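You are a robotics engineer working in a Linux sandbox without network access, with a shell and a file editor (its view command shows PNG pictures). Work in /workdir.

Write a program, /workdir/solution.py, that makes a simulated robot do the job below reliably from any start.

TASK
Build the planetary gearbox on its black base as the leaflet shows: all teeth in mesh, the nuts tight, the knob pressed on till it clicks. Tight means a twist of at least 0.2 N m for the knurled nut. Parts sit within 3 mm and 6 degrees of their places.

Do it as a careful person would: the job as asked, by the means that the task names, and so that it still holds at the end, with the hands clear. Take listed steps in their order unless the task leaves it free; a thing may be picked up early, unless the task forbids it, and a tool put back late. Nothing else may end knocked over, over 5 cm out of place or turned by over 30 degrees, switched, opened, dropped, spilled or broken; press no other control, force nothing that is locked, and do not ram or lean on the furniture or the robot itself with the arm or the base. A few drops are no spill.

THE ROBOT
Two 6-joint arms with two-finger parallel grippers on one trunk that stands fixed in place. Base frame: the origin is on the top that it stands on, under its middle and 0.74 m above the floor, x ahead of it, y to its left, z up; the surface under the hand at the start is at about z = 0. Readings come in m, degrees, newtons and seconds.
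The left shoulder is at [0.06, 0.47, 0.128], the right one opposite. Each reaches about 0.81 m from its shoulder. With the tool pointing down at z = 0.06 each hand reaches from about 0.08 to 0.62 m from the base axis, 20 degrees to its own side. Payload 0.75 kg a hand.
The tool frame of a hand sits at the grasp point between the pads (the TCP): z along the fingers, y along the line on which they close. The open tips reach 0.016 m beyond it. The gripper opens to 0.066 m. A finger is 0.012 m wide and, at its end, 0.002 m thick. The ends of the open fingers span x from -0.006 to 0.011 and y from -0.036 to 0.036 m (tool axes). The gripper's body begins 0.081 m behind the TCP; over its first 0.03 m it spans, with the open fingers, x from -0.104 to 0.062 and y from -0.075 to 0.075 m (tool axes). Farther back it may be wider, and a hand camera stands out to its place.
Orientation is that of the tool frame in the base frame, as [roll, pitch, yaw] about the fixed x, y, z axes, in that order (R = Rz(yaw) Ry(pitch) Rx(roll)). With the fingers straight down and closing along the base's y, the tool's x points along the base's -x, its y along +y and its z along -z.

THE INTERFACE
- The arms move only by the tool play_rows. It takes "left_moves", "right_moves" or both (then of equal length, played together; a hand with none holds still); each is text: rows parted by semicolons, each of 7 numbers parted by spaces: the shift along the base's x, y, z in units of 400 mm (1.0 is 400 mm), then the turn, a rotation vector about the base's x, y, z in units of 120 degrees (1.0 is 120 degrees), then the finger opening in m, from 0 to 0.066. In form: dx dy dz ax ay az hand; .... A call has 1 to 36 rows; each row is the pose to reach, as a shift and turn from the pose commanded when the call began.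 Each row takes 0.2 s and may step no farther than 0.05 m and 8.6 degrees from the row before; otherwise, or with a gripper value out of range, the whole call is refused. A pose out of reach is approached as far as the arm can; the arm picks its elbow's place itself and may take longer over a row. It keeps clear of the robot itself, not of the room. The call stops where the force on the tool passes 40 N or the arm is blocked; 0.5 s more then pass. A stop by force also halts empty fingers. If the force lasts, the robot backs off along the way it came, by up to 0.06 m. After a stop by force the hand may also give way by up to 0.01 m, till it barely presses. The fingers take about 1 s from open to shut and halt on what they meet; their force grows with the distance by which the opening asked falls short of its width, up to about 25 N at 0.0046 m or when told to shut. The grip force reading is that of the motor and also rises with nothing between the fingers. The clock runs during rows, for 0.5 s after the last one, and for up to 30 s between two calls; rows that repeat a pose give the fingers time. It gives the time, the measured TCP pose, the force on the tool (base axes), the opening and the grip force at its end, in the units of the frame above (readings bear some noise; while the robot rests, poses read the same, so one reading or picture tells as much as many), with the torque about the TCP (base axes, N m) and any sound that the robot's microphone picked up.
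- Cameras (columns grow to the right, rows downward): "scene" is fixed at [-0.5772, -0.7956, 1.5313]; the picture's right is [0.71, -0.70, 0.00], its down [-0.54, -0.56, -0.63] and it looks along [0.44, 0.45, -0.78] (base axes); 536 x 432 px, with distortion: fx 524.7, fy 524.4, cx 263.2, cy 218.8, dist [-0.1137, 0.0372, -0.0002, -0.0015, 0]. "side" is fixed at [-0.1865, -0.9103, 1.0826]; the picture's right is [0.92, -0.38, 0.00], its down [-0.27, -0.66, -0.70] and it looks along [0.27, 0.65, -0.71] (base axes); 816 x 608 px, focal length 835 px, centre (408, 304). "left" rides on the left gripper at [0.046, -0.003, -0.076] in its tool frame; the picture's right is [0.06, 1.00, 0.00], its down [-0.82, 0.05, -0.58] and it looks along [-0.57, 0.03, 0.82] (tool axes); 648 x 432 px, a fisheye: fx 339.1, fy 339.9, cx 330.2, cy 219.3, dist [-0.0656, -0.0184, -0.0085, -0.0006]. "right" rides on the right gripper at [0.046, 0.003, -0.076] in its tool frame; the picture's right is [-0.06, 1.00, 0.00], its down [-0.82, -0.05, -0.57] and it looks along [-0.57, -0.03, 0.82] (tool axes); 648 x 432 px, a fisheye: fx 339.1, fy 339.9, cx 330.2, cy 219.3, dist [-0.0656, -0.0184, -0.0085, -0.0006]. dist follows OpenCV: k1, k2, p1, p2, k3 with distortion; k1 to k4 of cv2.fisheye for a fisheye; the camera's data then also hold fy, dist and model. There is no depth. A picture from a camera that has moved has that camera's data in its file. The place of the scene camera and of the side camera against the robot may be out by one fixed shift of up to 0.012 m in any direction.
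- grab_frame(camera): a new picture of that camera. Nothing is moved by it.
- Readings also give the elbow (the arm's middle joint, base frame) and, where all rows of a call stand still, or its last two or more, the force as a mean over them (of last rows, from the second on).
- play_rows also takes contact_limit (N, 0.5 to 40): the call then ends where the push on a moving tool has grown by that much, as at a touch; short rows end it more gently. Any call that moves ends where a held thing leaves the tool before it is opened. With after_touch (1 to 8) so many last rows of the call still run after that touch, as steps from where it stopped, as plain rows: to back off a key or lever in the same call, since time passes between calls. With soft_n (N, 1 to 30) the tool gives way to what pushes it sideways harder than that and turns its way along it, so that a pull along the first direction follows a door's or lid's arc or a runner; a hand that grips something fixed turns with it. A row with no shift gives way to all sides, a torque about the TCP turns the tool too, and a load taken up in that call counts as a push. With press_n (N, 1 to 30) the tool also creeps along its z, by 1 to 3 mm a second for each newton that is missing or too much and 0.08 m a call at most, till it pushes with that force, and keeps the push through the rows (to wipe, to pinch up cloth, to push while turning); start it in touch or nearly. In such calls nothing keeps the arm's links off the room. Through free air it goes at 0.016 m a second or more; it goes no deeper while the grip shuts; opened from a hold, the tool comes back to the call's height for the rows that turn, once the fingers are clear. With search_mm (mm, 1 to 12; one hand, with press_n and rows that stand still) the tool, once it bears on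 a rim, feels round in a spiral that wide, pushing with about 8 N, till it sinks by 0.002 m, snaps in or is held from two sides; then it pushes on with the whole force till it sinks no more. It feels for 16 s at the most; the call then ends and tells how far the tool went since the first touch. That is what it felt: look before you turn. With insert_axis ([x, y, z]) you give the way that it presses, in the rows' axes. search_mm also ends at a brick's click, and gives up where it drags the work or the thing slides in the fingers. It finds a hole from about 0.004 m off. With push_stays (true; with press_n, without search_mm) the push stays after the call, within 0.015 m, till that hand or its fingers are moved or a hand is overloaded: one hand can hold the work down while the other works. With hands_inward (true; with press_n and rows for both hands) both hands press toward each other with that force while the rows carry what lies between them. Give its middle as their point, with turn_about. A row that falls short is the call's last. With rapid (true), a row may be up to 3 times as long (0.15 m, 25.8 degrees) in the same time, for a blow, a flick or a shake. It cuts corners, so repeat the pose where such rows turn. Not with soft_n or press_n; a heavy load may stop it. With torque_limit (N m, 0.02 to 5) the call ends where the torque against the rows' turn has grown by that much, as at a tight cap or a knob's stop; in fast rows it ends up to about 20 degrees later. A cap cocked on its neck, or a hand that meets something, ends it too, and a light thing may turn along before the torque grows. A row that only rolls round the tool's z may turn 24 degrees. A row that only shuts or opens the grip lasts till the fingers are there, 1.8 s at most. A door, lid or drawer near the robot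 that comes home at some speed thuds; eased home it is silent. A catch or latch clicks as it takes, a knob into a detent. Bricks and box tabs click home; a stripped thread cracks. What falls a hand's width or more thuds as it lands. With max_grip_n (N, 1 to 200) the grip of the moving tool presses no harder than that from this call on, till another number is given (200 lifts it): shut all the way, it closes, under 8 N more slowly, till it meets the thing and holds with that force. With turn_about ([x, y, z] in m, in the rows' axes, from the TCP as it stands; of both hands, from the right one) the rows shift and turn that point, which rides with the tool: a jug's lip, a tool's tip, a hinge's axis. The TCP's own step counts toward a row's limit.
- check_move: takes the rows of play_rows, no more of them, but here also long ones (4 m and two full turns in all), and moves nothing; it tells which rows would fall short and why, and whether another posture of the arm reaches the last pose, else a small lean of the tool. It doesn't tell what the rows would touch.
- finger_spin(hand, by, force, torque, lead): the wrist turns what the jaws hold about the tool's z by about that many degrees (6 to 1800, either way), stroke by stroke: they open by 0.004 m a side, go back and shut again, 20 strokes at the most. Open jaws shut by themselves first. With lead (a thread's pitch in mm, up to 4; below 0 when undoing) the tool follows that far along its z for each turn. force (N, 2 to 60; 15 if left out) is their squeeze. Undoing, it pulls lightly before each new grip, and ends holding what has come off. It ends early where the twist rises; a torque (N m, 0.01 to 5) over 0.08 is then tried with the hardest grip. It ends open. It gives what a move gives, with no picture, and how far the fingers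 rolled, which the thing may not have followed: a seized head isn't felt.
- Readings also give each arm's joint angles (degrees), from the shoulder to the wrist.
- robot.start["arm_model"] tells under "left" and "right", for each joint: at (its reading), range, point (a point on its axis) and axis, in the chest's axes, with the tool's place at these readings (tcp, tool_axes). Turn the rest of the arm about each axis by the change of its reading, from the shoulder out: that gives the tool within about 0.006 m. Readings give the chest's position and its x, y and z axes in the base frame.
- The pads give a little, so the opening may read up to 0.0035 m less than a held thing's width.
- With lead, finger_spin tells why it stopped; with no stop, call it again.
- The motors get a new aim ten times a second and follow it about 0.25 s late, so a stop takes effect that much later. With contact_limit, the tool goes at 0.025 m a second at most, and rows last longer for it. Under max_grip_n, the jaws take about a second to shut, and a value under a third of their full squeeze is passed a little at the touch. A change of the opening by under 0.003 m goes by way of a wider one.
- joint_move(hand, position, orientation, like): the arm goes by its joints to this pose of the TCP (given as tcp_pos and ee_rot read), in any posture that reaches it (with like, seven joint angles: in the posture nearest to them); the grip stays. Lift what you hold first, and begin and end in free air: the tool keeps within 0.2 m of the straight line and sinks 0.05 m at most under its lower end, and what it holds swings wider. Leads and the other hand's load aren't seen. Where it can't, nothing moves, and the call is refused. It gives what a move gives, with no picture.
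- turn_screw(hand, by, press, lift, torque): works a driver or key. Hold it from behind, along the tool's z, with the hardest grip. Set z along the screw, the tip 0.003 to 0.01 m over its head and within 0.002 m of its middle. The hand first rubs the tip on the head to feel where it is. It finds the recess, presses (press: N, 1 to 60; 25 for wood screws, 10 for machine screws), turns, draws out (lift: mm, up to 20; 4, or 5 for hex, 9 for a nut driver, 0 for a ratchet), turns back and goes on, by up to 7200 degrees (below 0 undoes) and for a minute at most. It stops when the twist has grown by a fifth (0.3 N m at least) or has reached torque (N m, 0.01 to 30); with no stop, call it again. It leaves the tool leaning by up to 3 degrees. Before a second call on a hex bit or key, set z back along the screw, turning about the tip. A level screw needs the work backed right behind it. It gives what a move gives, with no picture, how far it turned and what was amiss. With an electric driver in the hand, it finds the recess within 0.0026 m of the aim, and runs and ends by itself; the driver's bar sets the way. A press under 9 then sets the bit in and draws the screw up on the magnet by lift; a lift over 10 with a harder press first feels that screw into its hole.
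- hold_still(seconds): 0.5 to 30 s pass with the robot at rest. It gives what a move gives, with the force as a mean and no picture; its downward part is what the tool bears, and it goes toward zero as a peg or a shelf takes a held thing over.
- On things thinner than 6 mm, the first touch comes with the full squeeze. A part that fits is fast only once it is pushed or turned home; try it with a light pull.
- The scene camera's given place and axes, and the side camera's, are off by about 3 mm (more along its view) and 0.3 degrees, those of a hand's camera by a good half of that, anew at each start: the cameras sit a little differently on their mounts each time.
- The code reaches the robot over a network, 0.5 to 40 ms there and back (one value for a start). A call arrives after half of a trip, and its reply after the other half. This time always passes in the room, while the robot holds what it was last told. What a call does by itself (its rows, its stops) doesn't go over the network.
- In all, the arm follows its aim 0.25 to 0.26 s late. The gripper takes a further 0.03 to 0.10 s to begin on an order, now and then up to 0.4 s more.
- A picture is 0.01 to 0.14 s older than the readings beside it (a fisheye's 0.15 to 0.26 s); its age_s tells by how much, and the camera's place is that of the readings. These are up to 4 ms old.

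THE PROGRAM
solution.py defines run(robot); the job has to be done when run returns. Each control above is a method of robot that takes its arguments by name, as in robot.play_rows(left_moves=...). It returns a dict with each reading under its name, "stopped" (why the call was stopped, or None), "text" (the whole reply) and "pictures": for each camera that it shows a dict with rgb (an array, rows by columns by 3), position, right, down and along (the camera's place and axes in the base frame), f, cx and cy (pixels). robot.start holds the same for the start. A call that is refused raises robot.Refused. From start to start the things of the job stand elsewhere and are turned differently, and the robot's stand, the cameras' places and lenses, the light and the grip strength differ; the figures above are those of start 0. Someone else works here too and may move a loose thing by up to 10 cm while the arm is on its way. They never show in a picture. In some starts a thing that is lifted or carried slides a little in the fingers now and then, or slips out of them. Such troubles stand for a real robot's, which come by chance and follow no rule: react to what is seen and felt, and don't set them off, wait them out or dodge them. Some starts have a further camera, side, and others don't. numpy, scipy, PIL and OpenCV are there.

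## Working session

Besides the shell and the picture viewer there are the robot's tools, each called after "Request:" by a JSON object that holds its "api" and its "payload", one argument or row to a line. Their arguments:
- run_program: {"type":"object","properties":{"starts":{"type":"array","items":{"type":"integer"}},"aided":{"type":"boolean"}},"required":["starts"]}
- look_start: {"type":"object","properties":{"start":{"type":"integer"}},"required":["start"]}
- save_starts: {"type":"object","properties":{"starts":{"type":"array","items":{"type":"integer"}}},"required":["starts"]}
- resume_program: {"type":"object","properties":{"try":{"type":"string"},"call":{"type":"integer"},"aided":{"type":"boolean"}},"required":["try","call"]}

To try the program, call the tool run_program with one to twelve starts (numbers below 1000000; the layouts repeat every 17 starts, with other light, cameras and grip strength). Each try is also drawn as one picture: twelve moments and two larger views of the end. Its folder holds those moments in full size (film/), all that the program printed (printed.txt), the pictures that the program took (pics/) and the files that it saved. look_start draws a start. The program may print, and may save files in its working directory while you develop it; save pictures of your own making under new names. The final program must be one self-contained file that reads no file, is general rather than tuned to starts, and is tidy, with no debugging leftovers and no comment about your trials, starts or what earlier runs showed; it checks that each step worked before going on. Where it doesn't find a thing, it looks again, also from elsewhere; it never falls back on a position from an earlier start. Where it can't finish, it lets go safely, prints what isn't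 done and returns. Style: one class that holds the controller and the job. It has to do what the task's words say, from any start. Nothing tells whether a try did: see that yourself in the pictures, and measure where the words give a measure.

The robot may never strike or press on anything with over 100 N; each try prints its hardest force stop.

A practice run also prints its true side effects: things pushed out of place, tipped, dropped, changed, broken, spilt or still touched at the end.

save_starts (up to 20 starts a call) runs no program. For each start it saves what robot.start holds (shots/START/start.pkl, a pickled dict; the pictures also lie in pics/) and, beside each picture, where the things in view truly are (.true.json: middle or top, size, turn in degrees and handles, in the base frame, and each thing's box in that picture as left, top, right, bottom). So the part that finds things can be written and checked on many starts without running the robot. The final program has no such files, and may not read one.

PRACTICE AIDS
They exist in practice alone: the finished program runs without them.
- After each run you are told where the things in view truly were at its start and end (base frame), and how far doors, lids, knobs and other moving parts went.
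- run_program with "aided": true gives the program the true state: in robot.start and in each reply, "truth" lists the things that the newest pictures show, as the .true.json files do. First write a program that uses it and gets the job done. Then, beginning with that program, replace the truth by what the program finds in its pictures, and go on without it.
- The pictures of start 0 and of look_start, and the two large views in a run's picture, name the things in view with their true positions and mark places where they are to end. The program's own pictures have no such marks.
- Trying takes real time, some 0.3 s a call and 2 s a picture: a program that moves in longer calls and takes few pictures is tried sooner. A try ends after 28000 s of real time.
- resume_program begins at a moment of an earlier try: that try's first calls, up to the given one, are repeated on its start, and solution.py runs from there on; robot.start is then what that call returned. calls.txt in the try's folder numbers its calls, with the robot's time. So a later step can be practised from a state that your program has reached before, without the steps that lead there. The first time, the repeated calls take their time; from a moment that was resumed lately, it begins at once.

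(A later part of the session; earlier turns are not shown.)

```bash
cd /workdir && sed -n 420,840p src/6_class.py
```

```text
    def gearbox_cost(self, arm, tool, rise, opening, maps):
        """The cost of a stance with the fingertips among the parts of the gearbox."""
        points = hand_points(opening)
        tips = points[:, 2] > -0.01
        cost = self.stance_cost(arm, tool, rise, points[~tips], maps)
        return cost + (cost < BLOCKED and tip_crowding(self.bodies()[:1 + len(self.built)],
                                                       carry(tool, points[tips])))

    def best_seat(self, arm, step, seats, grip, maps):
        """The cost of the seat that is easiest to serve with this grip, and that seat.

        A part that is held by its very edge serves none: it would tip out at the first touch.
        """
        costs = [self.gearbox_cost(arm, raised(self.base @ seat @ grip, step.rest - 1.5 * MM),
                                   self.headroom() - seat[2, 3], (GRIPS[step.kind].width + 4) * MM, maps)
                 for seat in seats]
        by_edge = carry(grip, TIP)[2] > SHAPES[step.kind].height - 3 * MM
        return min(costs) + 3 * BLOCKED * by_edge, seats[np.argmin(costs)]

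    def grips_for(self, step):
        """Ways to hold a part, the best first: direct ones suit its seat, others right it."""
        maps, options = obstacle_maps(self.room.heights, self.bodies()), []
        spec = GRIPS[step.kind]
        for arm, angle, side, lean in product(self.arms, spec.angles,
                                              (1, -1) if LOOKS[step.kind].period == 120 else (1,),
                                              (0, 8, -8, 16, -16, 24, -24, 32)):
            grip = grip_pose(step.kind, rad(angle), side, rad(lean))
            cost, _ = self.best_seat(arm, step, step.seats(), grip, maps)
            options.append(Bag(arm=arm, grip=grip, width=spec.width, direct=cost < DETOUR,
                               cost=min(cost, DETOUR) + 0.45 * abs(lean) + 0.1 * lean, fallen=False))
        for arm, heading, lean in product(self.arms, (0, pi) if step.kind in FALLS else (),
                                          rad(np.arange(-180, 180, 5))):
            options.append(Bag(arm=arm, grip=righting_grip(step.kind, heading, lean),
                               width=FALLS[step.kind].width, direct=False, fallen=True,
                               cost=50 * abs(lean - np.clip(lean, *STEEPEST)) + 10 * abs(lean)))
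        return sorted(options, key=lambda option: option.cost)

    def taking_cost(self, option, part, tool, maps):
        """The cost of taking hold of a loose part at a tool pose, which the camera should see."""
        opening = opening_for(part, option.width)
        if part.perched:
            cost = self.gearbox_cost(option.arm, tool, 0.06, opening, maps) - option.cost / 2
        else:
            cost = self.stance_cost(option.arm, tool, 0.06, hand_points(opening), maps)
        return (cost + option.cost + 100 * max(0, 0.64 + tool[2, :3] @ SIGHT[:, 2])
                + 30 * abs(tool[2, 1]) + 500 * max(0, 0.42 - part.quality))

    def plan(self, step, failed):
        """The easiest way to take a part toward its seat, unlike the ways that failed, or None.

        A part that lies on the gearbox comes first.
        """
        best, options = Bag(cost=np.inf), self.grips_for(step)
        parts = [part for part in self.loose if part.kind == step.kind]
        for part in [part for part in parts if part.perched] or parts:
            maps = obstacle_maps(self.room.heights, self.bodies(part))
            for option in options:
                if option.cost / (1 + part.perched) > best.cost or not (
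                        part.perched or option.fallen == (tilt_of(part.pose) > 0.1)):
                    continue
                for start, shy in product(alike(step.kind, part.pose), (0, 3, 5)[:1 + 2 * option.fallen]):
                    tool = raised(start @ option.grip, shy * MM)
                    if tool[2, 2] > -0.6 or abs(tool[2, 1]) > 0.3:
                        continue
                    cost = (self.taking_cost(option, part, tool, maps) + shy ** 2
                            + 40 * sum(near(way.tool, tool, 0.02) for way in failed))
                    if cost < best.cost:
                        best = Bag(**{**vars(option), "cost": cost, "grip": inverse(start) @ tool},
                                   part=part, tool=tool)
        if best.cost > BLOCKED:
            return None
        best.part.pose = best.tool @ inverse(best.grip)
        return best

    def find_way(self, step, failed):
        """A way to take a part; where none is known, the table is searched again."""
        shifts = [0, 15, -15]
        while not (way := self.plan(step, failed)):
            if not shifts:
                raise RuntimeError(f"no {step.kind} is to be found within reach")
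            self.hunt(step.kind, shifts.pop(0))
        return way

    def open_place(self, arm):
        """A tool pose that has the held part on the table, with room to take hold of it again."""
        held, maps = arm.held, obstacle_maps(self.room.heights, self.bodies())
        room = cv2.distanceTransform((self.room.free & (maps[0] < 0)).astype("u1"), cv2.DIST_L2, 5)
        lean = np.clip(lean_for(held.pose), *STEEPEST)
        next_lean = -0.7 * lean * (abs(lean_for(held.pose) - lean) > 0.3)
        points, options = hand_points(OPEN), []
        for heading, radius in product(rad(np.arange(-100, 101, 3)), np.arange(0.2, 0.52, 0.02)):
            place = np.r_[arm.shoulder[:2] + radius * unit(heading), 0]
            spare = lookup(room, cells_of(place)) * CELL - SHAPES[held.kind].radius
            for turn in rad(np.arange(-135, 136, 45)) if spare > 0.012 else ():
                tool = tool_pose((0, 0, 0), heading + turn, lean)
                tool[:3, 3] = place - foot_of(held.kind, tool @ held.pose)
                tool = raised(tool, max(0, 2 * MM - carry(tool, points)[:, 2].min()))
                again = tool_pose(place + [0, 0, 0.024], heading + turn, next_lean)
                options.append((sum(self.stance_cost(arm, each, 0.06, points, maps)
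                                    for each in (tool, again)) - 1000 * min(spare, 0.06), tool))
        if not options:
            raise RuntimeError(f"there is no room to put the {held.kind} down")
        return min(options, key=lambda option: option[0])[1]

    def headroom(self):
        """The height at which a part's foot passes over the gearbox."""
        return 0.014 + max([STUD_TOP] + [part.pose[2, 3] + SHAPES[part.kind].height
                                         for part in self.built])

    # ------------------------------------------------------------ handling

    def pick(self, arm, part, grip, width):
        """Takes up a loose part, measuring it afresh on the way down."""
        self.make_way_for(arm)
        arm.opening = opening_for(part, width)
        self.swing(arm, raised(part.pose @ grip, 0.075))
        for height, reach, leeway in (0.04, 40, 6), (0.025 * part.perched, 12, 2.5):
            planned = part.pose @ grip
            self.settle(arm, raised(planned, height), 2.5, leeway)
            if not self.sight_loose(self.look(arm), part, reach):
                self.loose = [other for other in self.loose if other is not part]
                raise InterruptedError(f"the {part.kind} is not where it was")
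            if not near(planned, part.pose @ grip, 0.015):
                raise InterruptedError(f"the {part.kind} has moved")
        self.grasp(arm, part, grip, width)
        self.rise(arm, 0.05)
        self.sight_held(arm, self.look(arm))

    def grasp(self, arm, part, grip, width):
        self.settle(arm, part.pose @ grip, 1, 1.2)
        held = Bag(kind=part.kind, pose=inverse(self.tool(arm)) @ part.pose, width=width)
        held.pose[1, 3] = inverse(grip)[1, 3]
        self.loose = [other for other in self.loose if other is not part]
        self.fingers(arm, (width - 10) * MM)
        arm.held = held
        self.check_grip(arm)

    def let_go(self, arm):
        """Lifts the hand clear, after standing what it holds in the open, as upright as it can."""
        try:
            if arm.held:
                self.rise(arm, self.headroom() - (self.tool(arm) @ arm.held.pose)[2, 3])
                tool = self.open_place(arm)
                self.swing(arm, raised(tool, 0.06))
                self.home_in(arm, raised(tool, 8 * MM), 3, 3)
                self.glide(arm, tool, 0.2)
                self.fingers(arm, self.gap(arm) + 13 * MM)
        except InterruptedError:
            if arm.held:
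                raise
        self.release(arm)

    def ease(self, arm):
        """Takes back what the aim has been pushed beyond the hand's place."""
        if norm(self.push(arm)) > MM:
            self.play(arm, np.linspace(arm.aim, self.joints(arm) + self.slack(arm), 3)[1:])

    def lower(self, arm, goal, entry, rest):
        """Lowers the held part toward the tool pose goal, feeling its way with a light push.

        The part meets its seat entry above the goal, and is to stop rest above it.
        """
        point = arm.held.pose[:3, 3]
        foot = pose(position=carry(goal, point))
        probe, stalls = np.eye(4), 0
        for _ in range(45):
            *aside, left = carry(self.tool(arm), point) - foot[:3, 3]
            if left < rest + MM or stalls > 8:
                break
            touching, inside = left < entry + 1.5 * MM, left < entry - 5 * MM
            spare = (9 if inside else 5) * MM + touching * self.push(arm)[2]
            step = np.clip(spare, 0, min(left - rest, (7 if inside else 3) * MM))
            if spare < 1.5 * MM:
                stalls += 1
                probe = upright(*(0.6 + 0.15 * stalls) * MM * unit(2.4 * stalls), 0,
                                0.6 * MM / SHAPES[arm.held.kind].radius * np.sin(1.7 * stalls))
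            elif inside:
                probe = upright(*0.5 * np.array(aside))
            elif left > entry + 8 * MM:
                step = left - entry - 5 * MM
            if not self.glide(arm, raised(foot @ probe @ inverse(foot) @ goal, left - step), 0.2,
                              touching):
                break
        self.ease(arm)

    def carry_over(self, arm, step):
        """Brings the held part over the seat that suits the way it is held; gives that seat."""
        grip = inverse(arm.held.pose)
        cost, seat = self.best_seat(arm, step, step.seats(), grip,
                                    obstacle_maps(self.room.heights, self.bodies()))
        if cost > BLOCKED:
            raise InterruptedError(f"the {step.kind} sits badly in the fingers")
        self.swing(arm, raised(arm.base @ seat @ grip, self.headroom() - seat[2, 3]))
        return seat

    def insert(self, arm, step, seat):
        """Lines the held part up with a seat and lowers it till it is well in; gives the seat."""
        held, maps = arm.held, obstacle_maps(self.room.heights, self.bodies())
        entry = step.rim - seat[2, 3]
        lowered, attempts = False, 0
        for _ in range(11):
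            view = self.look(arm)
            self.sight_held(arm, view)
            self.sight_stack(arm, view)
            seat = nearest(step.seats(), seat)
            goal = arm.base @ seat @ inverse(held.pose)
            off = inverse(arm.base @ seat) @ view.tool @ held.pose
            tips = carry(inverse(held.pose), hand_points(self.gap(arm)))[:, 2].min()
            rest = step.rest + np.clip(GRIPS[step.kind].height * MM - tips, 0, 2 * MM)
            enough = min(rest + (3 if attempts < 2 else 9) * MM, entry - 4.7 * MM)
            if lowered and off[2, 3] < enough and tilt_of(off) < rad(8) and norm(off[:2, 3]) < 5 * MM:
                return seat
            if lowered:
                self.rise(arm, entry + 9 * MM - off[2, 3])
                lowered = False
            elif self.best_seat(arm, step, [seat], inverse(held.pose), maps)[0] > 2 * BLOCKED:
                break
            elif off[2, 3] > entry + 0.022 or norm(off[:2, 3]) > 5 * MM or tilt_of(off) > rad(4):
                self.settle(arm, raised(goal, max(off[2, 3] - 2 * MM, entry + 0.01)), 2.5, 4)
                self.settle(arm, raised(goal, entry + 0.011), 2, 4)
            else:
                self.lower(arm, goal, entry, rest)
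                lowered, attempts = True, attempts + 1
        raise InterruptedError(f"the {step.kind} does not go in")

    def nut_stance(self, arm, nut, angle, height):
        """The tool's pose round a nut, leaning only as far as the arm's reach makes it."""
        tips = carry(arm.base @ nut.pose, (0, 0, height))
        heading = np.arctan2(*(tips - arm.shoulder)[1::-1])
        for lean in rad(np.arange(16)):
            tool = tool_pose(tips, heading, lean) @ upright(yaw=angle) @ pose(position=-NUT_TIP)
            if backward(arm.shoulder, tool)[2] > rad(41):
                break
        return tool

    def screw(self, nut):
        """Runs a nut down its stud, stroke by stroke, till it has twice borne the full twist."""
        arm = self.arm_for((self.base @ nut.pose)[:3, 3])
        self.swing(arm, self.nut_stance(arm, nut, 0, 0.045))
        leaning, stops = self.nut_stance(arm, nut, 0, 0.01)[2, 2] > -np.cos(rad(3.5)), 0
        proud = 8 * MM
        for _ in range(50):
            span = rad(100 if stops or leaning else 300)
            self.fingers(arm, 40 * MM)
            self.home_in(arm, self.nut_stance(arm, nut, self.joints(arm)[5], 0.03), 4, 8)
            self.roll(arm, 40 * MM, -span / 2 - self.joints(arm)[5])
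            self.home_in(arm, self.nut_stance(arm, nut, -span / 2, 0.03), 2.5, 8)
            found = self.sight_seated(arm, nut)
            if found.quality > 0.28:
                proud = np.clip(found.pose[2, 3], 0, 8 * MM)
            if not self.home_in(arm, self.nut_stance(arm, nut, -span / 2, 7 * MM + proud / 2), 1.5, 2):
                continue
            turned = self.roll(arm, 16 * MM, span, 3 if stops else 23 if proud > 2 * MM else 10,
                               torque_limit=TIGHT if stops else SNUG)
            resisted = not turned and "torque grew" in self.reading["text"] and self.gap(arm) > 21 * MM
            stops = stops + 1 if resisted and proud < 3 * MM else 0
            if stops == 3:
                break
        self.release(arm)
        found = self.inspect(arm, nut)
        if stops < 3 or found.quality < 0.28 or found.pose[2, 3] > 3 * MM:
            raise RuntimeError("a nut does not come tight")

    def press(self, arm):
        """Pushes down harder and harder, till a click is heard."""
        for _ in range(6):
            if self.clicked or not self.glide(arm, raised(self.tool(arm), -6 * MM), 0.2, True):
                break
        self.ease(arm)

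    def rise(self, arm, height):
        if height > 0:
            self.glide(arm, raised(self.tool(arm), height))

    def release(self, arm):
        """Lets go and rises clear. Fingers whose backs bear on the ring would lift it along."""
        arm.held, wide = None, min(OPEN, self.gap(arm) + 5 * MM)
        for _ in range(4):
            self.fingers(arm, wide)
            if self.gap(arm) > wide - MM:
                break
            self.fingers(arm, self.gap(arm) - 0.2 * MM)
            self.rise(arm, 3 * MM)
        self.rise(arm, max(0.03, self.headroom() + 0.01 - carry(self.tool(arm), TIP)[2]))
        self.fingers(arm, OPEN)

    def inspect(self, arm, part):
        """The pose of a part just put in, in the frame of its seat; in doubt it looks again."""
        found = self.sight_seated(arm, part)
        for aside in 0, 4, -4:
            if found.quality > 0.4:
                break
            self.go_over(arm, (self.base @ part.pose)[:3, 3], aside)
            found = max(found, self.sight_seated(arm, part), key=lambda fit: fit.quality)
        return found

    def mount(self, arm, step, grip):
        """Puts the held part in and checks it; takes hold again where it stands proud."""
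        seat, built, rotor = self.carry_over(arm, step), self.built, self.rotor
        self.clicked = False
        for attempt in range(4):
            try:
                seat = self.insert(arm, step, seat)
                if step.kind == "knob":
                    self.press(arm)
            except InterruptedError:
                if arm.held:
                    raise
            part, slipped = Bag(kind=step.kind, pose=seat), arm.held is None
            self.add(part)
            try:
                self.release(arm)
                found = self.inspect(arm, part)
            finally:
                self.built, self.rotor, seat = built, rotor, part.pose
            if found.quality < (0.4 if slipped else 0.28):
                raise InterruptedError(f"the {step.kind} is not in its seat")
            if found.pose[2, 3] < PROUD.get(step.kind, 3.5) * MM and (
                    self.clicked or step.kind != "knob"):
                if step.kind in ("ring", "cover", *GEARS):
                    part.pose = seat @ upright(*found.pose[:2, 3], 0, yaw_of(found.pose))
                return self.add(part)
            if attempt < 3:
                part.pose = arm.base @ seat @ found.pose
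                arm.opening = (GRIPS[step.kind].width + 7) * MM
                self.swing(arm, raised(part.pose @ grip, self.headroom() - seat[2, 3]))
                self.settle(arm, raised(part.pose @ grip, 0.02), 1.5, 4)
                self.grasp(arm, part, grip, GRIPS[step.kind].width)
        raise RuntimeError(f"the {step.kind} does not come home")

    def add(self, part):
        self.built = self.built + [part]
        self.rotor = [part] if "carrier" in part.kind else self.rotor + [part] * (part.kind in GEARS)
        return part

    def fit_part(self, kind, places, rim, rest=1 * MM):
        """Puts a part of a kind into one of places().

        It meets a rim at the given height, and is let go with rest still to sink.
        """
        step = Bag(kind=kind, rim=rim, rest=rest,
                   seats=lambda: [seat for place in places() for seat in alike(kind, place)])
        failed = []
        while len(failed) < 14:
            way = self.find_way(step, failed)
            try:
                self.pick(way.arm, way.part, way.grip, way.width)
                if way.direct:
                    return self.mount(way.arm, step, way.grip)
            except InterruptedError as hitch:
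                print(f"Trying again: {hitch}.")
            failed.append(way)
            self.let_go(way.arm)
            self.look_for(way.arm, kind)
        raise RuntimeError(f"the {kind} could not be put in")

    # ------------------------------------------------------------ the leaflet

    def build_stage(self, carrier, floor, level):
        """Adds a ring on the floor and three planets at the level; gives the place of their sun."""
        ring = self.fit_part("ring", lambda: [upright(z=floor)], STUD_TOP)
        gap = yaw_of(ring.pose) + rad(5)

        def free_pins():
            pins = carry(carrier.pose, np.c_[PINS * MM, np.zeros(3)])[:, :2] - ring.pose[:2, 3]
            radii = norm(pins, axis=1)[:, None]
            pins = ring.pose[:2, 3] + pins / radii * np.clip(radii - 0.2 * MM, 29.6 * MM, 30.6 * MM)
            return [upright(*pin, level, 3 * gap - 2 * yaw_of(carrier.pose)) for pin in pins
                    if all(norm(pin - part.pose[:2, 3]) > 0.012 for part in self.rotor)]

        for _ in range(3):
            self.fit_part("planet", free_pins, level + 17 * MM, floor + 12.7 * MM - level)
        return lambda: upright(*carrier.pose[:2, 3] / 2, level,
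                               4 * yaw_of(carrier.pose) - 3 * gap + rad(15))

    def build(self):
        def between_studs(place):
            return [place @ upright(yaw=rad(30) * np.round(2 - yaw_of(place) / rad(30)))]

        def free_studs():
            return [upright(*stud, 84 * MM) for stud in STUDS * MM
                    if all(norm(stud - part.pose[:2, 3]) > 0.012 for part in self.built)]

        self.get_bearings()
        self.fit_part("bush", lambda: [upright(z=16 * MM)], 30 * MM, 5 * MM)
        carrier = self.fit_part("output carrier", lambda: between_studs(upright(z=17.5 * MM)),
                                32 * MM, 2 * MM)
        sun_place = self.build_stage(carrier, 30 * MM, 37 * MM)
        carrier = self.fit_part("middle carrier", lambda: between_studs(sun_place()), 53 * MM)
        sun_place = self.build_stage(carrier, 54 * MM, 59.3 * MM)
        self.fit_part("sun", lambda: [sun_place()], 76 * MM)
        self.rotor = []
        self.fit_part("cover", lambda: [upright(z=78 * MM)], 111 * MM)
        for _ in range(3):
            self.screw(self.fit_part("nut", free_studs, STUD_TOP - MM, 6 * MM))
        self.fit_part("knob", lambda: [upright(z=97 * MM)], 110 * MM, 4 * MM)

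    def stand_down(self):
        """Puts down what is still held and takes both hands clear."""
        for arm in self.arms:
            if arm.held or self.tool(arm)[2, 3] < self.headroom():
                self.let_go(arm)
            self.go_to_outlook(arm, PARKED)

    def work(self):
        for job in self.build, self.stand_down:
            try:
                job()
            except (RuntimeError, InterruptedError, self.robot.Refused) as trouble:
                print(f"Stopped: {trouble}.")
        left = LEAFLET[len(self.built):]
        print(f"Not fitted: {', '.join(left)}." if left else "The gearbox is built.")


def run(robot):
    GearboxBuilder(robot).work()
```

```bash
cd /workdir && cat src/2_models.py src/5_clearance.py
```

```text
# ---------------------------------------------------------------- the parts' drawings (mm)

def circle(radius, count=40, at=(0, 0)):
    return unit(np.arange(count) * 2 * pi / count) * radius / np.cos(pi / count) + at


def arc(radius, first, last, count, at=(0, 0)):
    return unit(np.linspace(first, last, count)) * radius + at


def between(a, b, count):
    return np.linspace(a, b, count + 1)[1:-1]


def around(piece, count):
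    return np.vstack([np.asarray(piece) @ rot_z(2 * pi * k / count)[:2, :2].T
                      for k in range(count)])


def spider(reach, radius, notch, count):
    """Three arms with round ends."""
    corner = unit(pi / 3) * notch
    away = corner - [reach, 0]
    angle = np.arctan2(away[1], away[0]) - np.arccos(radius / norm(away))
    end = arc(radius, -angle, angle, 11, (reach, 0))
    return around(np.vstack([[corner * [1, -1]], between(corner * [1, -1], end[0], count), end,
                             between(end[-1], corner, count)]), 3)


def lugged_circle(radius, reach, lug):
    angle = np.arcsin(lug / radius)
    end, wall = arc(lug, -pi / 2, pi / 2, 11, (reach, 0)), arc(radius, angle, 2 * pi / 3 - angle, 34)
    return around(np.vstack([between(wall[0] * [1, -1], end[0], 2), end,
                             between(end[-1], wall[0], 2), wall]), 3)


def wall(heights, loops, trust=1.0):
    """A side surface through level loops, from foot to top; trust weighs its edges in a fit."""
    return Bag(corners=np.array([np.c_[loop, np.full(len(loop), z)]
                                 for z, loop in zip(heights, loops)]), trust=trust)


def plate(foot, top, outline, trust=1.0):
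    return wall((foot, top), (outline, outline), trust)


def drum(foot, top, radius, bevels=(0, 0), at=(0, 0), trust=1.0):
    profile = sorted({(foot, radius - bevels[0]), (foot + abs(bevels[0]), radius),
                      (top - abs(bevels[1]), radius), (top, radius - bevels[1])})
    return wall([z for z, _ in profile],
                [circle(r, 16 + int(1.4 * radius), at) for _, r in profile], trust)


def bore(foot, top, radius, bevel=0, at=(0, 0), trust=1.0):
    return Bag(corners=drum(foot, top, radius, (-bevel, -bevel), at).corners[:, ::-1], trust=trust)


def teeth(foot, top, flank, count, trust=1.0, roof=1.35):
    """A piece for each tooth; flank lists radii and half widths, and both ends are roofed."""
    outline = np.vstack([np.array(flank) * [1, -1], flank[::-1]])
    loops = np.array([outline * [1, width] for width in (0.15, 1, 1, 0.15)])
    return [[wall((foot, foot + roof, top - roof, top), loops @ rot_z(yaw)[:2, :2].T, trust)]
            for yaw in np.arange(count) * 2 * pi / count]


def edge_samples(side):
    """Rows of point, span and the normals of the two faces, along the convex edges of a wall."""
    here, after = side.corners, np.roll(side.corners, -1, 1)
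    faces = np.cross(after[:-1] - here[1:], after[1:] - here[:-1])
    faces /= norm(faces, axis=2)[..., None]
    up = 0 * faces[:1] + [0, 0, 1]
    rows = [*np.dstack([(here + after) / 2, after - here, np.r_[faces, up], np.r_[-up, faces]])]
    for low, high, face in zip(here, here[1:], faces):
        count = max(1, int((high - low)[0, 2] / 3 + 0.77))
        rows += [np.c_[low + (high - low) * (k + 0.5) / count, (high - low) / count,
                       np.roll(face, 1, 0), face] for k in range(count)]
    rows = np.vstack(rows)
    rows[:, 3:6] *= side.trust
    return rows[(np.cross(rows[:, 6:9], rows[:, 9:]) * rows[:, 3:6]).sum(1) > 1e-4]


def solid(*pieces, cell=0.25):
    """Edge samples and height maps of a set of pieces, each an outer wall and those of its holes."""
    corners = np.vstack([piece[0].corners.reshape(-1, 3) for piece in pieces])
    radius = norm(corners[:, :2], axis=1).max()
    half = int(radius / cell) + 3
    low = np.full((2 * half + 1,) * 2, 9, "f4")
    high = -low
    for outer, *holes in pieces:
        for loop in np.vstack(np.linspace(outer.corners[:-1], outer.corners[1:], 3)):
            loops = [loop] + [hole.corners[1] for hole in holes]
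            loops = [np.round((each[:, :2] / cell + half) * 16).astype("i4") for each in loops]
            inside = np.nonzero(cv2.fillPoly(np.zeros(low.shape, "u1"), loops, 1, shift=4) > 0)
            low[inside] = np.minimum(low[inside], loop[0, 2] * MM)
            high[inside] = np.maximum(high[inside], loop[0, 2] * MM)
    rows = np.vstack([edge_samples(side) for piece in pieces for side in piece])
    length = norm(rows[:, 3:6], axis=1)
    return Bag(point=rows[:, :3] * MM, tangent=rows[:, 3:6] / length[:, None], length=length * MM,
               normal=rows[:, 6:9], other_normal=rows[:, 9:], radius=radius * MM,
               height=corners[:, 2].max() * MM, low=low, high=high, half=half, cell=cell * MM)


STUDS, PINS = around([(65, 0)], 3), around([(30, 0)], 3)
TOOTH = [(11.5, 2.03), (14.5, 2.02), (17, 0.75)]
RING_TOOTH = [(43.15, 1.05), (45.5, 1.85), (48.3, 3.8)]

SHAPES = {
    "base": solid(
        [plate(0, 5.8, around(np.linspace([74.7, -74.7], [74.7, 74.7], 31)[:-1], 4), 0.8)],
        [drum(5.8, 16, 40, trust=0)],
        [drum(16, 30, 74.85), bore(16, 30, 16.47)],
        *[[drum(5.8, 8.8, 4.8, at=at, trust=0.7)] for at in around([(66, 66)], 4)],
        *[[drum(30, 99.9, 3.75, (0, 1.5), at)] for at in STUDS], cell=0.4),
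    "bush": solid(
        [drum(0, 14, 16.1, (1, 0)), bore(0, 16, 10.25, 0.4)],
        [drum(14, 16, 20), bore(14, 16, 10.6, trust=0)]),
    "output carrier": solid(
        [drum(0, 14.6, 9.9, (1, 0))],
        [plate(14.6, 19.5, spider(30, 7.85, 12.9, 8))],
        *[[drum(19.5, 34.8, 3.8, (0, 0.8), at)] for at in PINS]),
    "middle carrier": solid(
        [drum(0, 19, 11.7, trust=0.5)], *teeth(0, 19, TOOTH, 12),
        [plate(19, 23, spider(30, 7.85, 12.9, 8))],
        *[[drum(23, 38.3, 3.8, (0, 0.8), at)] for at in PINS]),
    "ring": solid(
        [plate(0, 24, lugged_circle(56.03, 65, 9.4)), bore(0, 24, 48.3),
         *[bore(0, 24, 4.45, at=at) for at in STUDS]],
        *teeth(0, 24, RING_TOOTH, 36, trust=0.4)),
    "planet": solid(
        [drum(0, 16, 11.7), bore(0, 16, 4.13, 0.4)], *teeth(0, 16, TOOTH, 12)),
    "sun": solid(
        [drum(0, 16, 11.7)], *teeth(0, 16, TOOTH, 12),
        [drum(16, 40, 5.9)], [drum(40, 51.3, 4.4)]),
    "cover": solid(
        [plate(0, 6, spider(65, 11, 12.75, 16)), bore(0, 6, 6.3),
         *[bore(0, 6, 4.43, at=at) for at in STUDS]],
        [drum(6, 18, 15.9), bore(6, 18, 6.3)]),
    "nut": solid(
        [drum(0, 7, 7.9, trust=0.6), bore(0, 7, 5, trust=0)],
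        [drum(6, 15, 12.8, trust=0.3), bore(0, 16, 4.06)],
        [wall((14, 15), (circle(6, 34), circle(12.8, 34)), 0.5), bore(14, 15, 5, trust=0)]),
    "knob": solid(
        [drum(0, 18, 11.3)], [drum(18, 30, 21.6, (1, 1.1))], [drum(29, 30, 20.6, trust=0.6)]),
}


# period: the turn (degrees) after which a part looks the same; hue: its range against the
# table's colour, None for white and steel; patch: the outer and inner radius (mm) that it fills.
LOOKS = {
    "ring": Bag(period=120, hue=(-170, -115), patch=(57, 42)),
    "output carrier": Bag(period=120, hue=(85, 145), patch=(20, 0)),
    "middle carrier": Bag(period=120, hue=(21, 44), patch=(20, 0)),
    "bush": Bag(period=0, hue=(27, 52), patch=(20, 0)),
    "sun": Bag(period=30, hue=(42, 68), patch=(16, 0)),
    "knob": Bag(period=0, hue=(-20, 20), patch=(22, 0)),
    "cover": Bag(period=120, hue=None, patch=(14, 0)),
    "planet": Bag(period=30, hue=None, patch=(14, 0)),
    "nut": Bag(period=0, hue=None, patch=(14, 0)),
}


def turns_of(kind, step):
    """Turns about the part's axis, step degrees apart, that cover all its looks."""
    period = LOOKS[kind].period or 1
    return [upright(yaw=yaw) for yaw in rad(wrap(np.arange(0, period, step), period))]


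# How each part is pinched: the fingertips' middle (radius, angles round the axis and height; the
# fingers close along that radius), the width between them and their room on the way in (mm).
GRIPS = {
    "bush": Bag(radius=0, angles=[0], height=10.5, width=40, room=24),
    "output carrier": Bag(radius=11.6, angles=[0], height=15.5, width=52.5, room=13.5),
    "middle carrier": Bag(radius=11.6, angles=[0], height=19, width=52.5, room=13.5),
    "ring": Bag(radius=49.5, angles=range(25, 100, 10), height=15, width=13.3, room=18),
    "planet": Bag(radius=0, angles=[15], height=10, width=33, room=18),
    "sun": Bag(radius=0, angles=[0], height=21, width=11.5, room=22),
    "cover": Bag(radius=0, angles=range(0, 120, 15), height=10.5, width=31.8, room=18),
    "nut": Bag(radius=0, angles=[0], height=5.5, width=26, room=18),
    "knob": Bag(radius=0, angles=[0], height=20, width=41, room=21),
}


def opening_for(part, width):
    """How far the fingers open to take a loose part; on the gearbox there is little room."""
    return min(OPEN, (width + (9 if part.perched else GRIPS[part.kind].room)) * MM)


def grip_pose(kind, angle, side, lean):
    """The tool's pose in the frame of a part that it grips."""
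    grip = GRIPS[kind]
    tips = np.r_[unit(angle) * grip.radius, grip.height] * MM
    return tool_pose(tips, angle + side * pi / 2, lean) @ pose(position=-TIP)


# How a part that falls over comes to lie: its tilts (degrees), and the point (x, z) and the
# width (mm) at which it is then pinched along the axis of that tilt.
FALLS = {
    "bush": Bag(tilts=(73, 180), pinch=(0, 13), width=32),
    "output carrier": Bag(tilts=(46, 105, 180), pinch=(-29, 17), width=16),
    "middle carrier": Bag(tilts=(71, 105, 180), pinch=(-29, 21), width=16),
    "planet": Bag(tilts=(90,), pinch=(0, 9), width=33),
    "sun": Bag(tilts=(90, 109), pinch=(0, 30), width=11.5),
    "nut": Bag(tilts=(50, 90, 180), pinch=(0, 10.5), width=26),
    "knob": Bag(tilts=(60, 90, 180), pinch=(0, 24), width=41),
}


def half_period(kind):
    return upright(yaw=rad(LOOKS[kind].period / 2))


def righting_grip(kind, heading, lean):
    """The tool's pose in the frame of a fallen part that it grips."""
    x, z = FALLS[kind].pinch
    return (inverse(half_period(kind)) @ tool_pose((x * MM, 0, z * MM), heading, lean)
            @ pose(position=-PINCH))


def middle_of(kind, frame):
    return carry(frame, (0, 0, SHAPES[kind].height / 2))


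def foot_of(kind, frame):
    """The point under a part's middle, at the height of its lowest edge."""
    return np.r_[middle_of(kind, frame)[:2], carry(frame, SHAPES[kind].point)[:, 2].min()]


def resting_poses(kind):
    """The ways in which a part can rest with its foot at the origin, the upright one first."""
    fallen = [pose(rot_y(rad(tilt))) @ half_period(kind)
              for tilt in (FALLS[kind].tilts if kind in FALLS else ())]
    return [np.eye(4)] + [pose(position=-foot_of(kind, frame)) @ frame for frame in fallen]


def alike(kind, frame):
    """The poses in which a part is no different from the part at this pose."""
    frames = [frame]
    if kind == "planet" and tilt_of(frame) > 0.1:
        frames.append(frame @ pose(rot_y(pi), (0, 0, SHAPES[kind].height)))
    return [each @ upright(yaw=yaw) for each in frames
            for yaw in rad(np.arange(0, 360, LOOKS[kind].period or 15))]


# ---------------------------------------------------------------- keeping clear of things

MARGINS = ((0, 400), (1, 60), (2, 20), (4, 6), (8, 2))  # cells of room, and the cost of less
DETOUR, BLOCKED = 170, 300  # costs of putting a part down on the way, and of no way at all


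def obstacle_maps(heights, bodies):
    """Height maps of the room and the bodies in it, grown by each of the margins."""
    heights = heights.copy()
    for kind, frame in bodies:
        shape = SHAPES[kind]
        rows, columns = 3 * np.array(np.nonzero(shape.high[::3, ::3] > 0))
        flat = (np.c_[columns, rows] - shape.half) * shape.cell
        for share in 0, 0.5, 1:
            z = share * shape.high[rows, columns] + (1 - share) * shape.low[rows, columns]
            points = carry(frame, np.c_[flat, z])
            x, y = np.clip(cells_of(points).round(), 0, np.array(heights.T.shape) - 1).astype(int).T
            np.maximum.at(heights, (y, x), points[:, 2].astype("f4"))
    return [cv2.dilate(heights, cv2.getStructuringElement(cv2.MORPH_ELLIPSE, (2 * cells + 1,) * 2))
            + 0.6 * cells * CELL for cells, _ in MARGINS]


def crowding(maps, points):
    """The cost of points being near obstacles; over BLOCKED where they are in one."""
    cells, z = cells_of(points), points[:, 2]
    cost = 400 * (z.min() < MM)
    for heights, (_, price) in zip(maps[::-1], MARGINS[::-1]):
        if not (z < lookup(heights, cells)).any():
            break
        cost += price
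    return cost


def tip_crowding(bodies, points):
    """The cost of fingertips being within a few millimetres of the bodies."""
    reach = np.vstack([circle(radius * MM, 8) for radius in (1, 2.5, 4)])
    probes = (points[:, None] + np.c_[reach, np.zeros(len(reach))]).reshape(-1, 3)
    return 0.6 * sum(under_top(kind, frame, probes).sum() for kind, frame in bodies
                     if frame[2, 3] + SHAPES[kind].height > points[:, 2].min())


def posture_cost(q):
    """The cost of a posture for fine work; over BLOCKED where the arm cannot take it."""
    margin = deg(joint_margin(q))
    stretch = max(0, 48 - deg(q[2]))
    flanks = np.array([(0, 42, -26), (0, -42, -26), (0, 28, -112), (0, -28, -112)]) * MM
    off_shoulder = min(norm(carry(forward(0, q), flanks)[:, :2], axis=1) / MM - [133, 133, 148, 148])
    return (1000 * (margin < 0) + 2 * max(0, 10 - margin) + 0.03 * stretch ** 2
            + 0.4 * max(0, 14 - off_shoulder) ** 2 + 1.5 * abs(q[5]) + 2 * abs(q[3]))
```

```bash
cd /workdir && cat src/3_vision.py; cat dev/t_perch.py dev/x_drop.py; cat build.sh
```

```text
# ---------------------------------------------------------------- fitting drawings to pictures

# How far a fit may stray from what is expected: mm along and degrees about the part's axes.
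STACK_SPREAD = (3, 3, 3, 1, 1, 1)
ROTOR_SPREAD = (0.3, 0.3, 0.3, 0.3, 0.3, 5)
SEATED_SPREAD = (0.1, 0.1, 3, 0.5, 0.5, 5)
HELD_SPREAD = (1, 0.5, 0.1, 0.1, 0.2, 3)
SLID_SPREAD = (3, 1, 2, 2, 8, 3)
RESTING_SPREAD = (20, 20, 0.25, 0.1, 0.1, 10)
FREE_SPREAD = (10, 10, 10, 10, 10, 10)


def fisheye_radius(lens, angle):
    return angle * np.polyval([*lens.dist[::-1], 1], angle ** 2)


def project(lens, points):
    """Pixels of points given in the camera's frame."""
    across = np.hypot(points[..., 0], points[..., 1]) + 1e-12
    angle = np.arctan2(across, points[..., 2])
    radius = fisheye_radius(lens, np.minimum(angle, 1.2)) + np.maximum(angle - 1.2, 0)
    return points[..., :2] * (radius / across)[..., None] * lens.focal + lens.centre


def pixels_of(view, points):
    return project(view.lens, carry(inverse(view.eye), points))


def point_at(view, pixel, height):
    """Where the ray of a pixel meets a level plane."""
    flat = (np.asarray(pixel, float) - view.lens.centre) / view.lens.focal + 1e-12
    angles = np.linspace(0, 1.3, 600)
    angle = np.interp(norm(flat), fisheye_radius(view.lens, angles), angles)
    ray = view.eye[:3, :3] @ np.r_[flat / norm(flat) * np.sin(angle), np.cos(angle)]
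    return view.eye[:3, 3] + ray * (height - view.eye[2, 3]) / min(ray[2], -0.05)


def camera_pose(picture):
    left, _, right = np.linalg.svd(np.array([picture[k] for k in ("right", "down", "along")]).T)
    return pose(left @ right, picture["position"])


def make_view(picture, tool, mount, opening):
    """A hand camera's picture; clear holds each pixel's distance from the fingers and the rim."""
    lens = Bag(focal=np.array([picture["f"], picture["fy"]]), dist=list(picture["dist"])[:4],
               centre=np.array([picture["cx"], picture["cy"]]))
    free = np.zeros(picture["rgb"].shape[:2], "u1")
    cv2.circle(free, tuple(lens.centre.astype(int)), int(0.95 * lens.focal[0]), 1, -1)
    for outline in both_fingers(FINGER_OUTLINE, opening):
        outline = np.linspace(outline, np.roll(outline, -1, 0), 10, axis=1).reshape(-1, 3)
        cv2.fillPoly(free, [project(lens, carry(inverse(mount), outline)).round().astype("i4")], 0)
    free[[0, -1]] = free[:, [0, -1]] = 0
    return Bag(image=cv2.GaussianBlur(picture["rgb"].astype("f4"), (0, 0), 0.7), lens=lens,
               clear=cv2.distanceTransform(free, cv2.DIST_L2, 3), tool=tool, eye=tool @ mount,
               edge_maps=None)


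def lookup(image, pixels):
    column, row = np.moveaxis(np.round(pixels).astype(int), -1, 0)
    return image[np.clip(row, 0, image.shape[0] - 1), np.clip(column, 0, image.shape[1] - 1)]


def hidden_by(shape, points, eye):
    """Which of the points the solid hides from the eye; all in the solid's frame."""
    ray = eye - points
    ray /= norm(ray, axis=1)[:, None]
    a = (ray[:, :2] ** 2).sum(1) + 1e-12
    b = (ray[:, :2] * points[:, :2]).sum(1)
    root = np.sqrt(np.maximum(b * b - a * ((points[:, :2] ** 2).sum(1) - shape.radius ** 2), 0))
    slab = (np.array([[0], [shape.height]]) - points[:, 2]) / (ray[:, 2] + 1e-12)
    enter = np.maximum(np.maximum((-b - root) / a, slab.min(0)), 0)
    leave = np.minimum((-b + root) / a, slab.max(0))
    crossing = leave > enter + 1e-5
    steps = np.linspace(0.03, 0.995, 36) ** 1.5
    way = enter[crossing, None] + (leave - enter)[crossing, None] * steps
    probe = (points[crossing, None] + way[..., None] * ray[crossing, None]).astype("f4")
    index = (probe[..., :2] / shape.cell + (shape.half + 0.5)).astype("i4")
    index = index[..., 1] * len(shape.low) + index[..., 0]
    hidden = np.zeros(len(points), bool)
    hidden[crossing] = ((probe[..., 2] > shape.low.ravel()[index])
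                        & (probe[..., 2] < shape.high.ravel()[index])).any(1)
    return hidden


def edges_in_view(view, bodies, frame, others=(), margin=6):
    """The edges that the view shows of bodies, a list of (kind, pose in the frame).

    others, with poses in the robot's base frame, only hide.
    """
    screens = [(SHAPES[kind], inverse(frame @ at)) for kind, at in bodies]
    screens += [(SHAPES[kind], inverse(at)) for kind, at in others]
    rows = []
    for kind, at in bodies:
        shape = SHAPES[kind]
        sight = carry(inverse(frame @ at), view.eye[:3, 3]) - shape.point
        a, b = shape.normal, shape.other_normal
        facing, other_facing = (sight * a).sum(1) > 0, (sight * b).sum(1) > 0
        sharp = (a * b).sum(1) < 0.1
        keep = np.nonzero((facing != other_facing) | (facing & sharp))[0]
        proud = shape.point[keep] + 0.3 * MM * (a[keep] + b[keep]) * [1, 1, 0] + [0, 0, 0.2 * MM]
        proud = carry(frame @ at, proud)
        shown = lookup(view.clear, pixels_of(view, proud)) > margin
        for screen, into in screens:
            keep, proud = keep[shown], proud[shown]
            shown = ~hidden_by(screen, carry(into, proud), carry(into, view.eye[:3, 3]))
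        keep = keep[shown]
        rows.append(np.c_[carry(at, shape.point[keep]), shape.tangent[keep] @ at[:3, :3].T,
                          shape.length[keep]])
    rows = np.vstack(rows)
    return Bag(point=rows[:, :3], tangent=rows[:, 3:6], length=rows[:, 6])


def draw_edges(view, edges, frame):
    """Pixel, normal in the picture and weight (length in pixels) of each edge sample."""
    pixels = pixels_of(view, carry(frame, edges.point))
    along = (pixels_of(view, carry(frame, edges.point + 1e-5 * edges.tangent)) - pixels) / 1e-5
    scale = norm(along, axis=1) + 1e-9
    return pixels, along[:, ::-1] * [1, -1] / scale[:, None], np.minimum(scale * edges.length, 8)


def nearest_edges(view, pixels, normals, reach):
    """Distance along each normal to the likeliest edge in the picture, and that edge's strength."""
    offsets = np.arange(-reach - 1.5, reach + 1.6, 0.5)
    lines = pixels[:, None] + offsets[:, None] * normals[:, None]
    aside = (normals[:, ::-1] * [1, -1])[:, None]
    profile = sum(cv2.remap(view.image, (lines + k * aside).astype("f4"), None, cv2.INTER_CUBIC,
                            borderMode=cv2.BORDER_REPLICATE) for k in (-1, 0, 1)) / 3
    step = norm(profile[:, 2:] - profile[:, :-2], axis=2) * 100 / (profile[:, 1:-1].mean(2) + 40)
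    before, here, after, offsets = step[:, :-2], step[:, 1:-1], step[:, 2:], offsets[2:-2]
    strength = np.where((here >= before) & (here > after), here ** 2 / (here ** 2 + 64), 0)
    merit = strength * here ** 0.25 * np.exp(-0.5 * (offsets / (0.6 * reach)) ** 2)
    best = np.arange(len(pixels)), merit.argmax(1)
    bend = np.minimum(before[best] - 2 * here[best] + after[best], -1e-6)
    fraction = np.clip(0.25 * (before[best] - after[best]) / bend, -0.5, 0.5)
    return offsets[best[1]] + fraction, strength[best]


def pull_onto_edges(view, edges, frame, prior, spread, reaches):
    """Gauss-Newton steps of a frame toward the picture's edges.

    spread says how far it may stray from the prior: mm along and degrees about its own axes.
    """
    if len(edges.point) < 8:
        return Bag(pose=frame, quality=0.0, support=0.0)
    stiffness = 1 / np.r_[np.array(spread[:3]) * MM, rad(spread[3:])] ** 2
    for reach in reaches:
        pixels, normals, length = draw_edges(view, edges, frame)
        miss, strength = nearest_edges(view, pixels, normals, reach)
        weight = 1.4 * length * strength / (1 + (miss / max(0.35, reach / 4)) ** 2)
        nudged = pixels_of(view, carry(frame, edges.point[:, None] + 1e-6 * np.eye(3)))
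        slope = ((nudged - pixels[:, None]) * normals[:, None]).sum(2) / 1e-6
        slope = np.c_[slope, np.cross(edges.point, slope)]
        step = np.linalg.solve(
            slope.T @ (slope * weight[:, None]) + np.diag(stiffness),
            slope.T @ (weight * miss) + stiffness * twist(np.eye(4), inverse(frame) @ prior))
        frame = frame @ pose(rot_exp(step[3:]), step[:3])
    support = (length * strength * np.exp(-0.5 * (miss / 0.7) ** 2)).sum()
    return Bag(pose=frame, quality=support / (length.sum() + 20), support=support)


def refine(view, bodies, frame, spread, others=(), prior=None):
    prior = frame if prior is None else prior
    for reaches in (8, 6, 5, 4), (3, 3, 2, 2):
        edges = edges_in_view(view, bodies, frame, others)
        found = pull_onto_edges(view, edges, frame, prior, spread, reaches)
        frame = found.pose
    return found


MAP_BORDER = 64


def edge_maps(view):
    """How clearly an edge runs through each pixel, for twelve directions."""
    if view.edge_maps is None:
        scale = (12.5 / (view.image.mean(2) + 40))[..., None]
        gx, gy = cv2.Sobel(view.image, -1, 1, 0) * scale, cv2.Sobel(view.image, -1, 0, 1) * scale
        xx, xy, yy = (gx * gx).sum(2), (gx * gy).sum(2), (gy * gy).sum(2)
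        maps = []
        for c, s in unit(np.arange(12) * pi / 12).astype("f4"):
            energy = c * c * xx + 2 * c * s * xy + s * s * yy
            clarity = energy / (energy + 100) * np.square(np.square(energy / (xx + yy + 1e-3)))
            clarity[view.clear < 4] = 0.1
            clarity = np.pad(cv2.GaussianBlur(clarity, (0, 0), 0.9), MAP_BORDER, constant_values=0.1)
            maps.append((255 * clarity).astype("u1"))
        view.edge_maps = maps
    return view.edge_maps


def slide(view, bodies, frame, reach, others):
    """Score and level shift of the frame that best lay its edges on the picture's."""
    edges = edges_in_view(view, bodies, frame, others)
    if len(edges.point) < 8:
        return 0.0, frame
    few = slice(None, None, max(1, len(edges.point) // 200))
    pixels, normals, length = (column[few] for column in draw_edges(view, edges, frame))
    directions = np.round(np.arctan2(normals[:, 1], normals[:, 0]) * 12 / pi).astype(int) % 12
    reach = min(reach, MAP_BORDER)
    maps, size = edge_maps(view), 2 * reach + 1
    total = np.zeros((size, size), "f4")
    corners = np.round(pixels).astype(int) + MAP_BORDER - reach
    for (x, y), direction, weight in zip(corners, directions, length.astype("f4")):
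        total += weight * maps[direction][y:y + size, x:x + size]
    y, x = np.unravel_index(total.argmax(), total.shape)
    middle = carry(frame, edges.point.mean(0))
    moved = point_at(view, pixels_of(view, middle) + [x - reach, y - reach], middle[2])
    return total[y, x] / (length.sum() + 20), pose(position=moved - middle) @ frame


def search(view, bodies, guesses, reach, spread, others=(), tries=2):
    """The best fit within reach pixels of any of the guessed frames."""
    slid = sorted((slide(view, bodies, guess, reach, others) for guess in guesses),
                  key=lambda entry: -entry[0])
    return max((refine(view, bodies, frame, spread, others) for _, frame in slid[:tries]),
               key=lambda found: found.quality)


def alone(kind):
    return [(kind, np.eye(4))]


def fit_mount(picture, mount, opening):
    """The camera's pose on the hand, from where the picture shows the fingers."""
    view = make_view(picture, np.eye(4), mount, opening)
    rows = []
    for (a, b), count in zip(np.vstack(both_fingers(FINGER_EDGES, opening)), (30, 30, 5) * 2):
        span = norm(b - a)
        rows += [np.r_[a + (b - a) * t, (b - a) / span, span / count]
                 for t in np.linspace(0.1, 0.9, count)]
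    rows = np.array(rows)
    edges = Bag(point=carry(inverse(mount), rows[:, :3]), tangent=rows[:, 3:6] @ mount[:3, :3],
                length=rows[:, 6])
    fits = [pull_onto_edges(view, edges, mount @ pose(position=shift * MM), mount,
                            (2, 2, 3, 0.1, 0.1, 0.1), (14, 12, 10, 8, 6, 4, 3, 2, 2))
            for shift in np.vstack([np.zeros(3), 2 * np.eye(3), -2 * np.eye(3)])]
    found = max(fits, key=lambda fit: fit.quality)
    return Bag(pose=inverse(found.pose @ inverse(mount)) @ mount, quality=found.quality)


from show import *
def builder(run,d):
    b=GearboxBuilder.__new__(GearboxBuilder); vars(b).update(pickle.load(open(sorted(glob.glob(f'/workdir/runs/{run}/v/state*'))[0],'rb')))
    b.built,b.rotor,b.loose=d.built,d.rotor,d.loose
    for p in b.loose: p.perched=getattr(p,'perched',False)
    return b
def perch(run,ns,kind):
    ds=[load(run,n) for n in ns]; b=builder(run,ds[0]); it=iter(ds); t=time.time()
    b.arm_for=lambda p: ds[0].arm; b.go_over=lambda *a:0; b.look=lambda arm: next(it).view
    n=len(b.loose); b.look_on_gearbox(kind); out=b.loose[n:]
    print(run,ns,kind,'%.0fs'%(time.time()-t),[('q%.2f'%p.quality,middle_of(kind,inverse(b.base)@p.pose)*1e3,deg(tilt_of(p.pose)).round()) for p in out])
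    if out:
        t=time.time(); w=b.plan(Bag(kind=kind,rim=0,rest=0,seats=lambda: alike(kind,upright(z=.1))),[])
        print('   plan %.0fs'%(time.time()-t),w and (w.arm.name,round(w.cost),w.direct,w.fallen,w.tool[2,:3],carry(w.grip,TIP)*1e3))
    return overlay(ds[-1].view,[(kind,p.pose) for p in out],zoom=.8)
if __name__=='__main__':
    mont([perch('023_start15',(41,42,43),'planet'),perch('023_start34',(33,34,35),'planet'),perch('023_start38',(62,63,64),'ring')],3)


_LEFT = {0:(.3433,.2999),1:(.3831,.3016),2:(.3198,.1531),3:(.3071,.1769),4:(.3132,.1655),5:(.3239,.1441),6:(.3059,.1782),7:(.308,.1749),8:(.2742,.095),9:(.3348,.1155),10:(.3259,.1398),11:(.3256,.1398),12:(.309,.1729),13:(.3282,.1347),14:(.3164,.1602),15:(.3732,.3507),16:(.3454,.2369)}
_WIN = {2:(0,6),3:(0,6),4:(3,9),5:(6,11),7:(8,13),8:(11,17),13:(11,17),14:(13,17)}
def _short(d, kind): return ' '.join('%s y%.0f t%.0f' % ([round(1e3*c) for c in x[0]], x[1], x[2]) for x in _truth(d, kind.split()[0], .012))
def _main(d):
    me = min(_WIN, key=lambda s: norm(np.array(_LEFT[s]) - d.reading['left_tcp_pos'][:2]))
    lo, hi = _WIN[me]; rng = np.random.default_rng(); done = set()
    insert, fit_part = d.insert, d.fit_part
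    def dropping(arm, step, seat):
        n = len(d.built)
        if lo <= n < hi and n not in done:
            done.add(n)
            view = d.look(arm); d.sight_held(arm, view); d.sight_stack(arm, view)
            z = rng.uniform(step.rim + .004, d.headroom()); off = rng.normal(0, 2.5 * MM, 2)
            d.glide(arm, upright(*off, z - seat[2, 3]) @ arm.base @ seat @ inverse(arm.held.pose))
            _log('DROP', step.kind, '%.0f' % ((z - step.rim) * 1e3), off * 1e3)
            o = arm.opening; d.fingers(arm, d.gap(arm) + 12 * MM); d.rise(arm, .035); d.fingers(arm, o)
        return insert(arm, step, seat)
    def fitting(*a, **k):
        if len(d.built) >= hi: raise RuntimeError('window done')
        return fit_part(*a, **k)
    d.insert, d.fit_part = dropping, fitting
    d.work()
#!/bin/bash
# ./build.sh [dev [extra.py]]
cd /workdir; cat src/[0-9]_*.py > solution.py
if [ "$1" = dev ]; then cat dev/hooks.py $2 >> solution.py; fi
python -c "import ast;ast.parse(open('/workdir/solution.py').read())"; date
```

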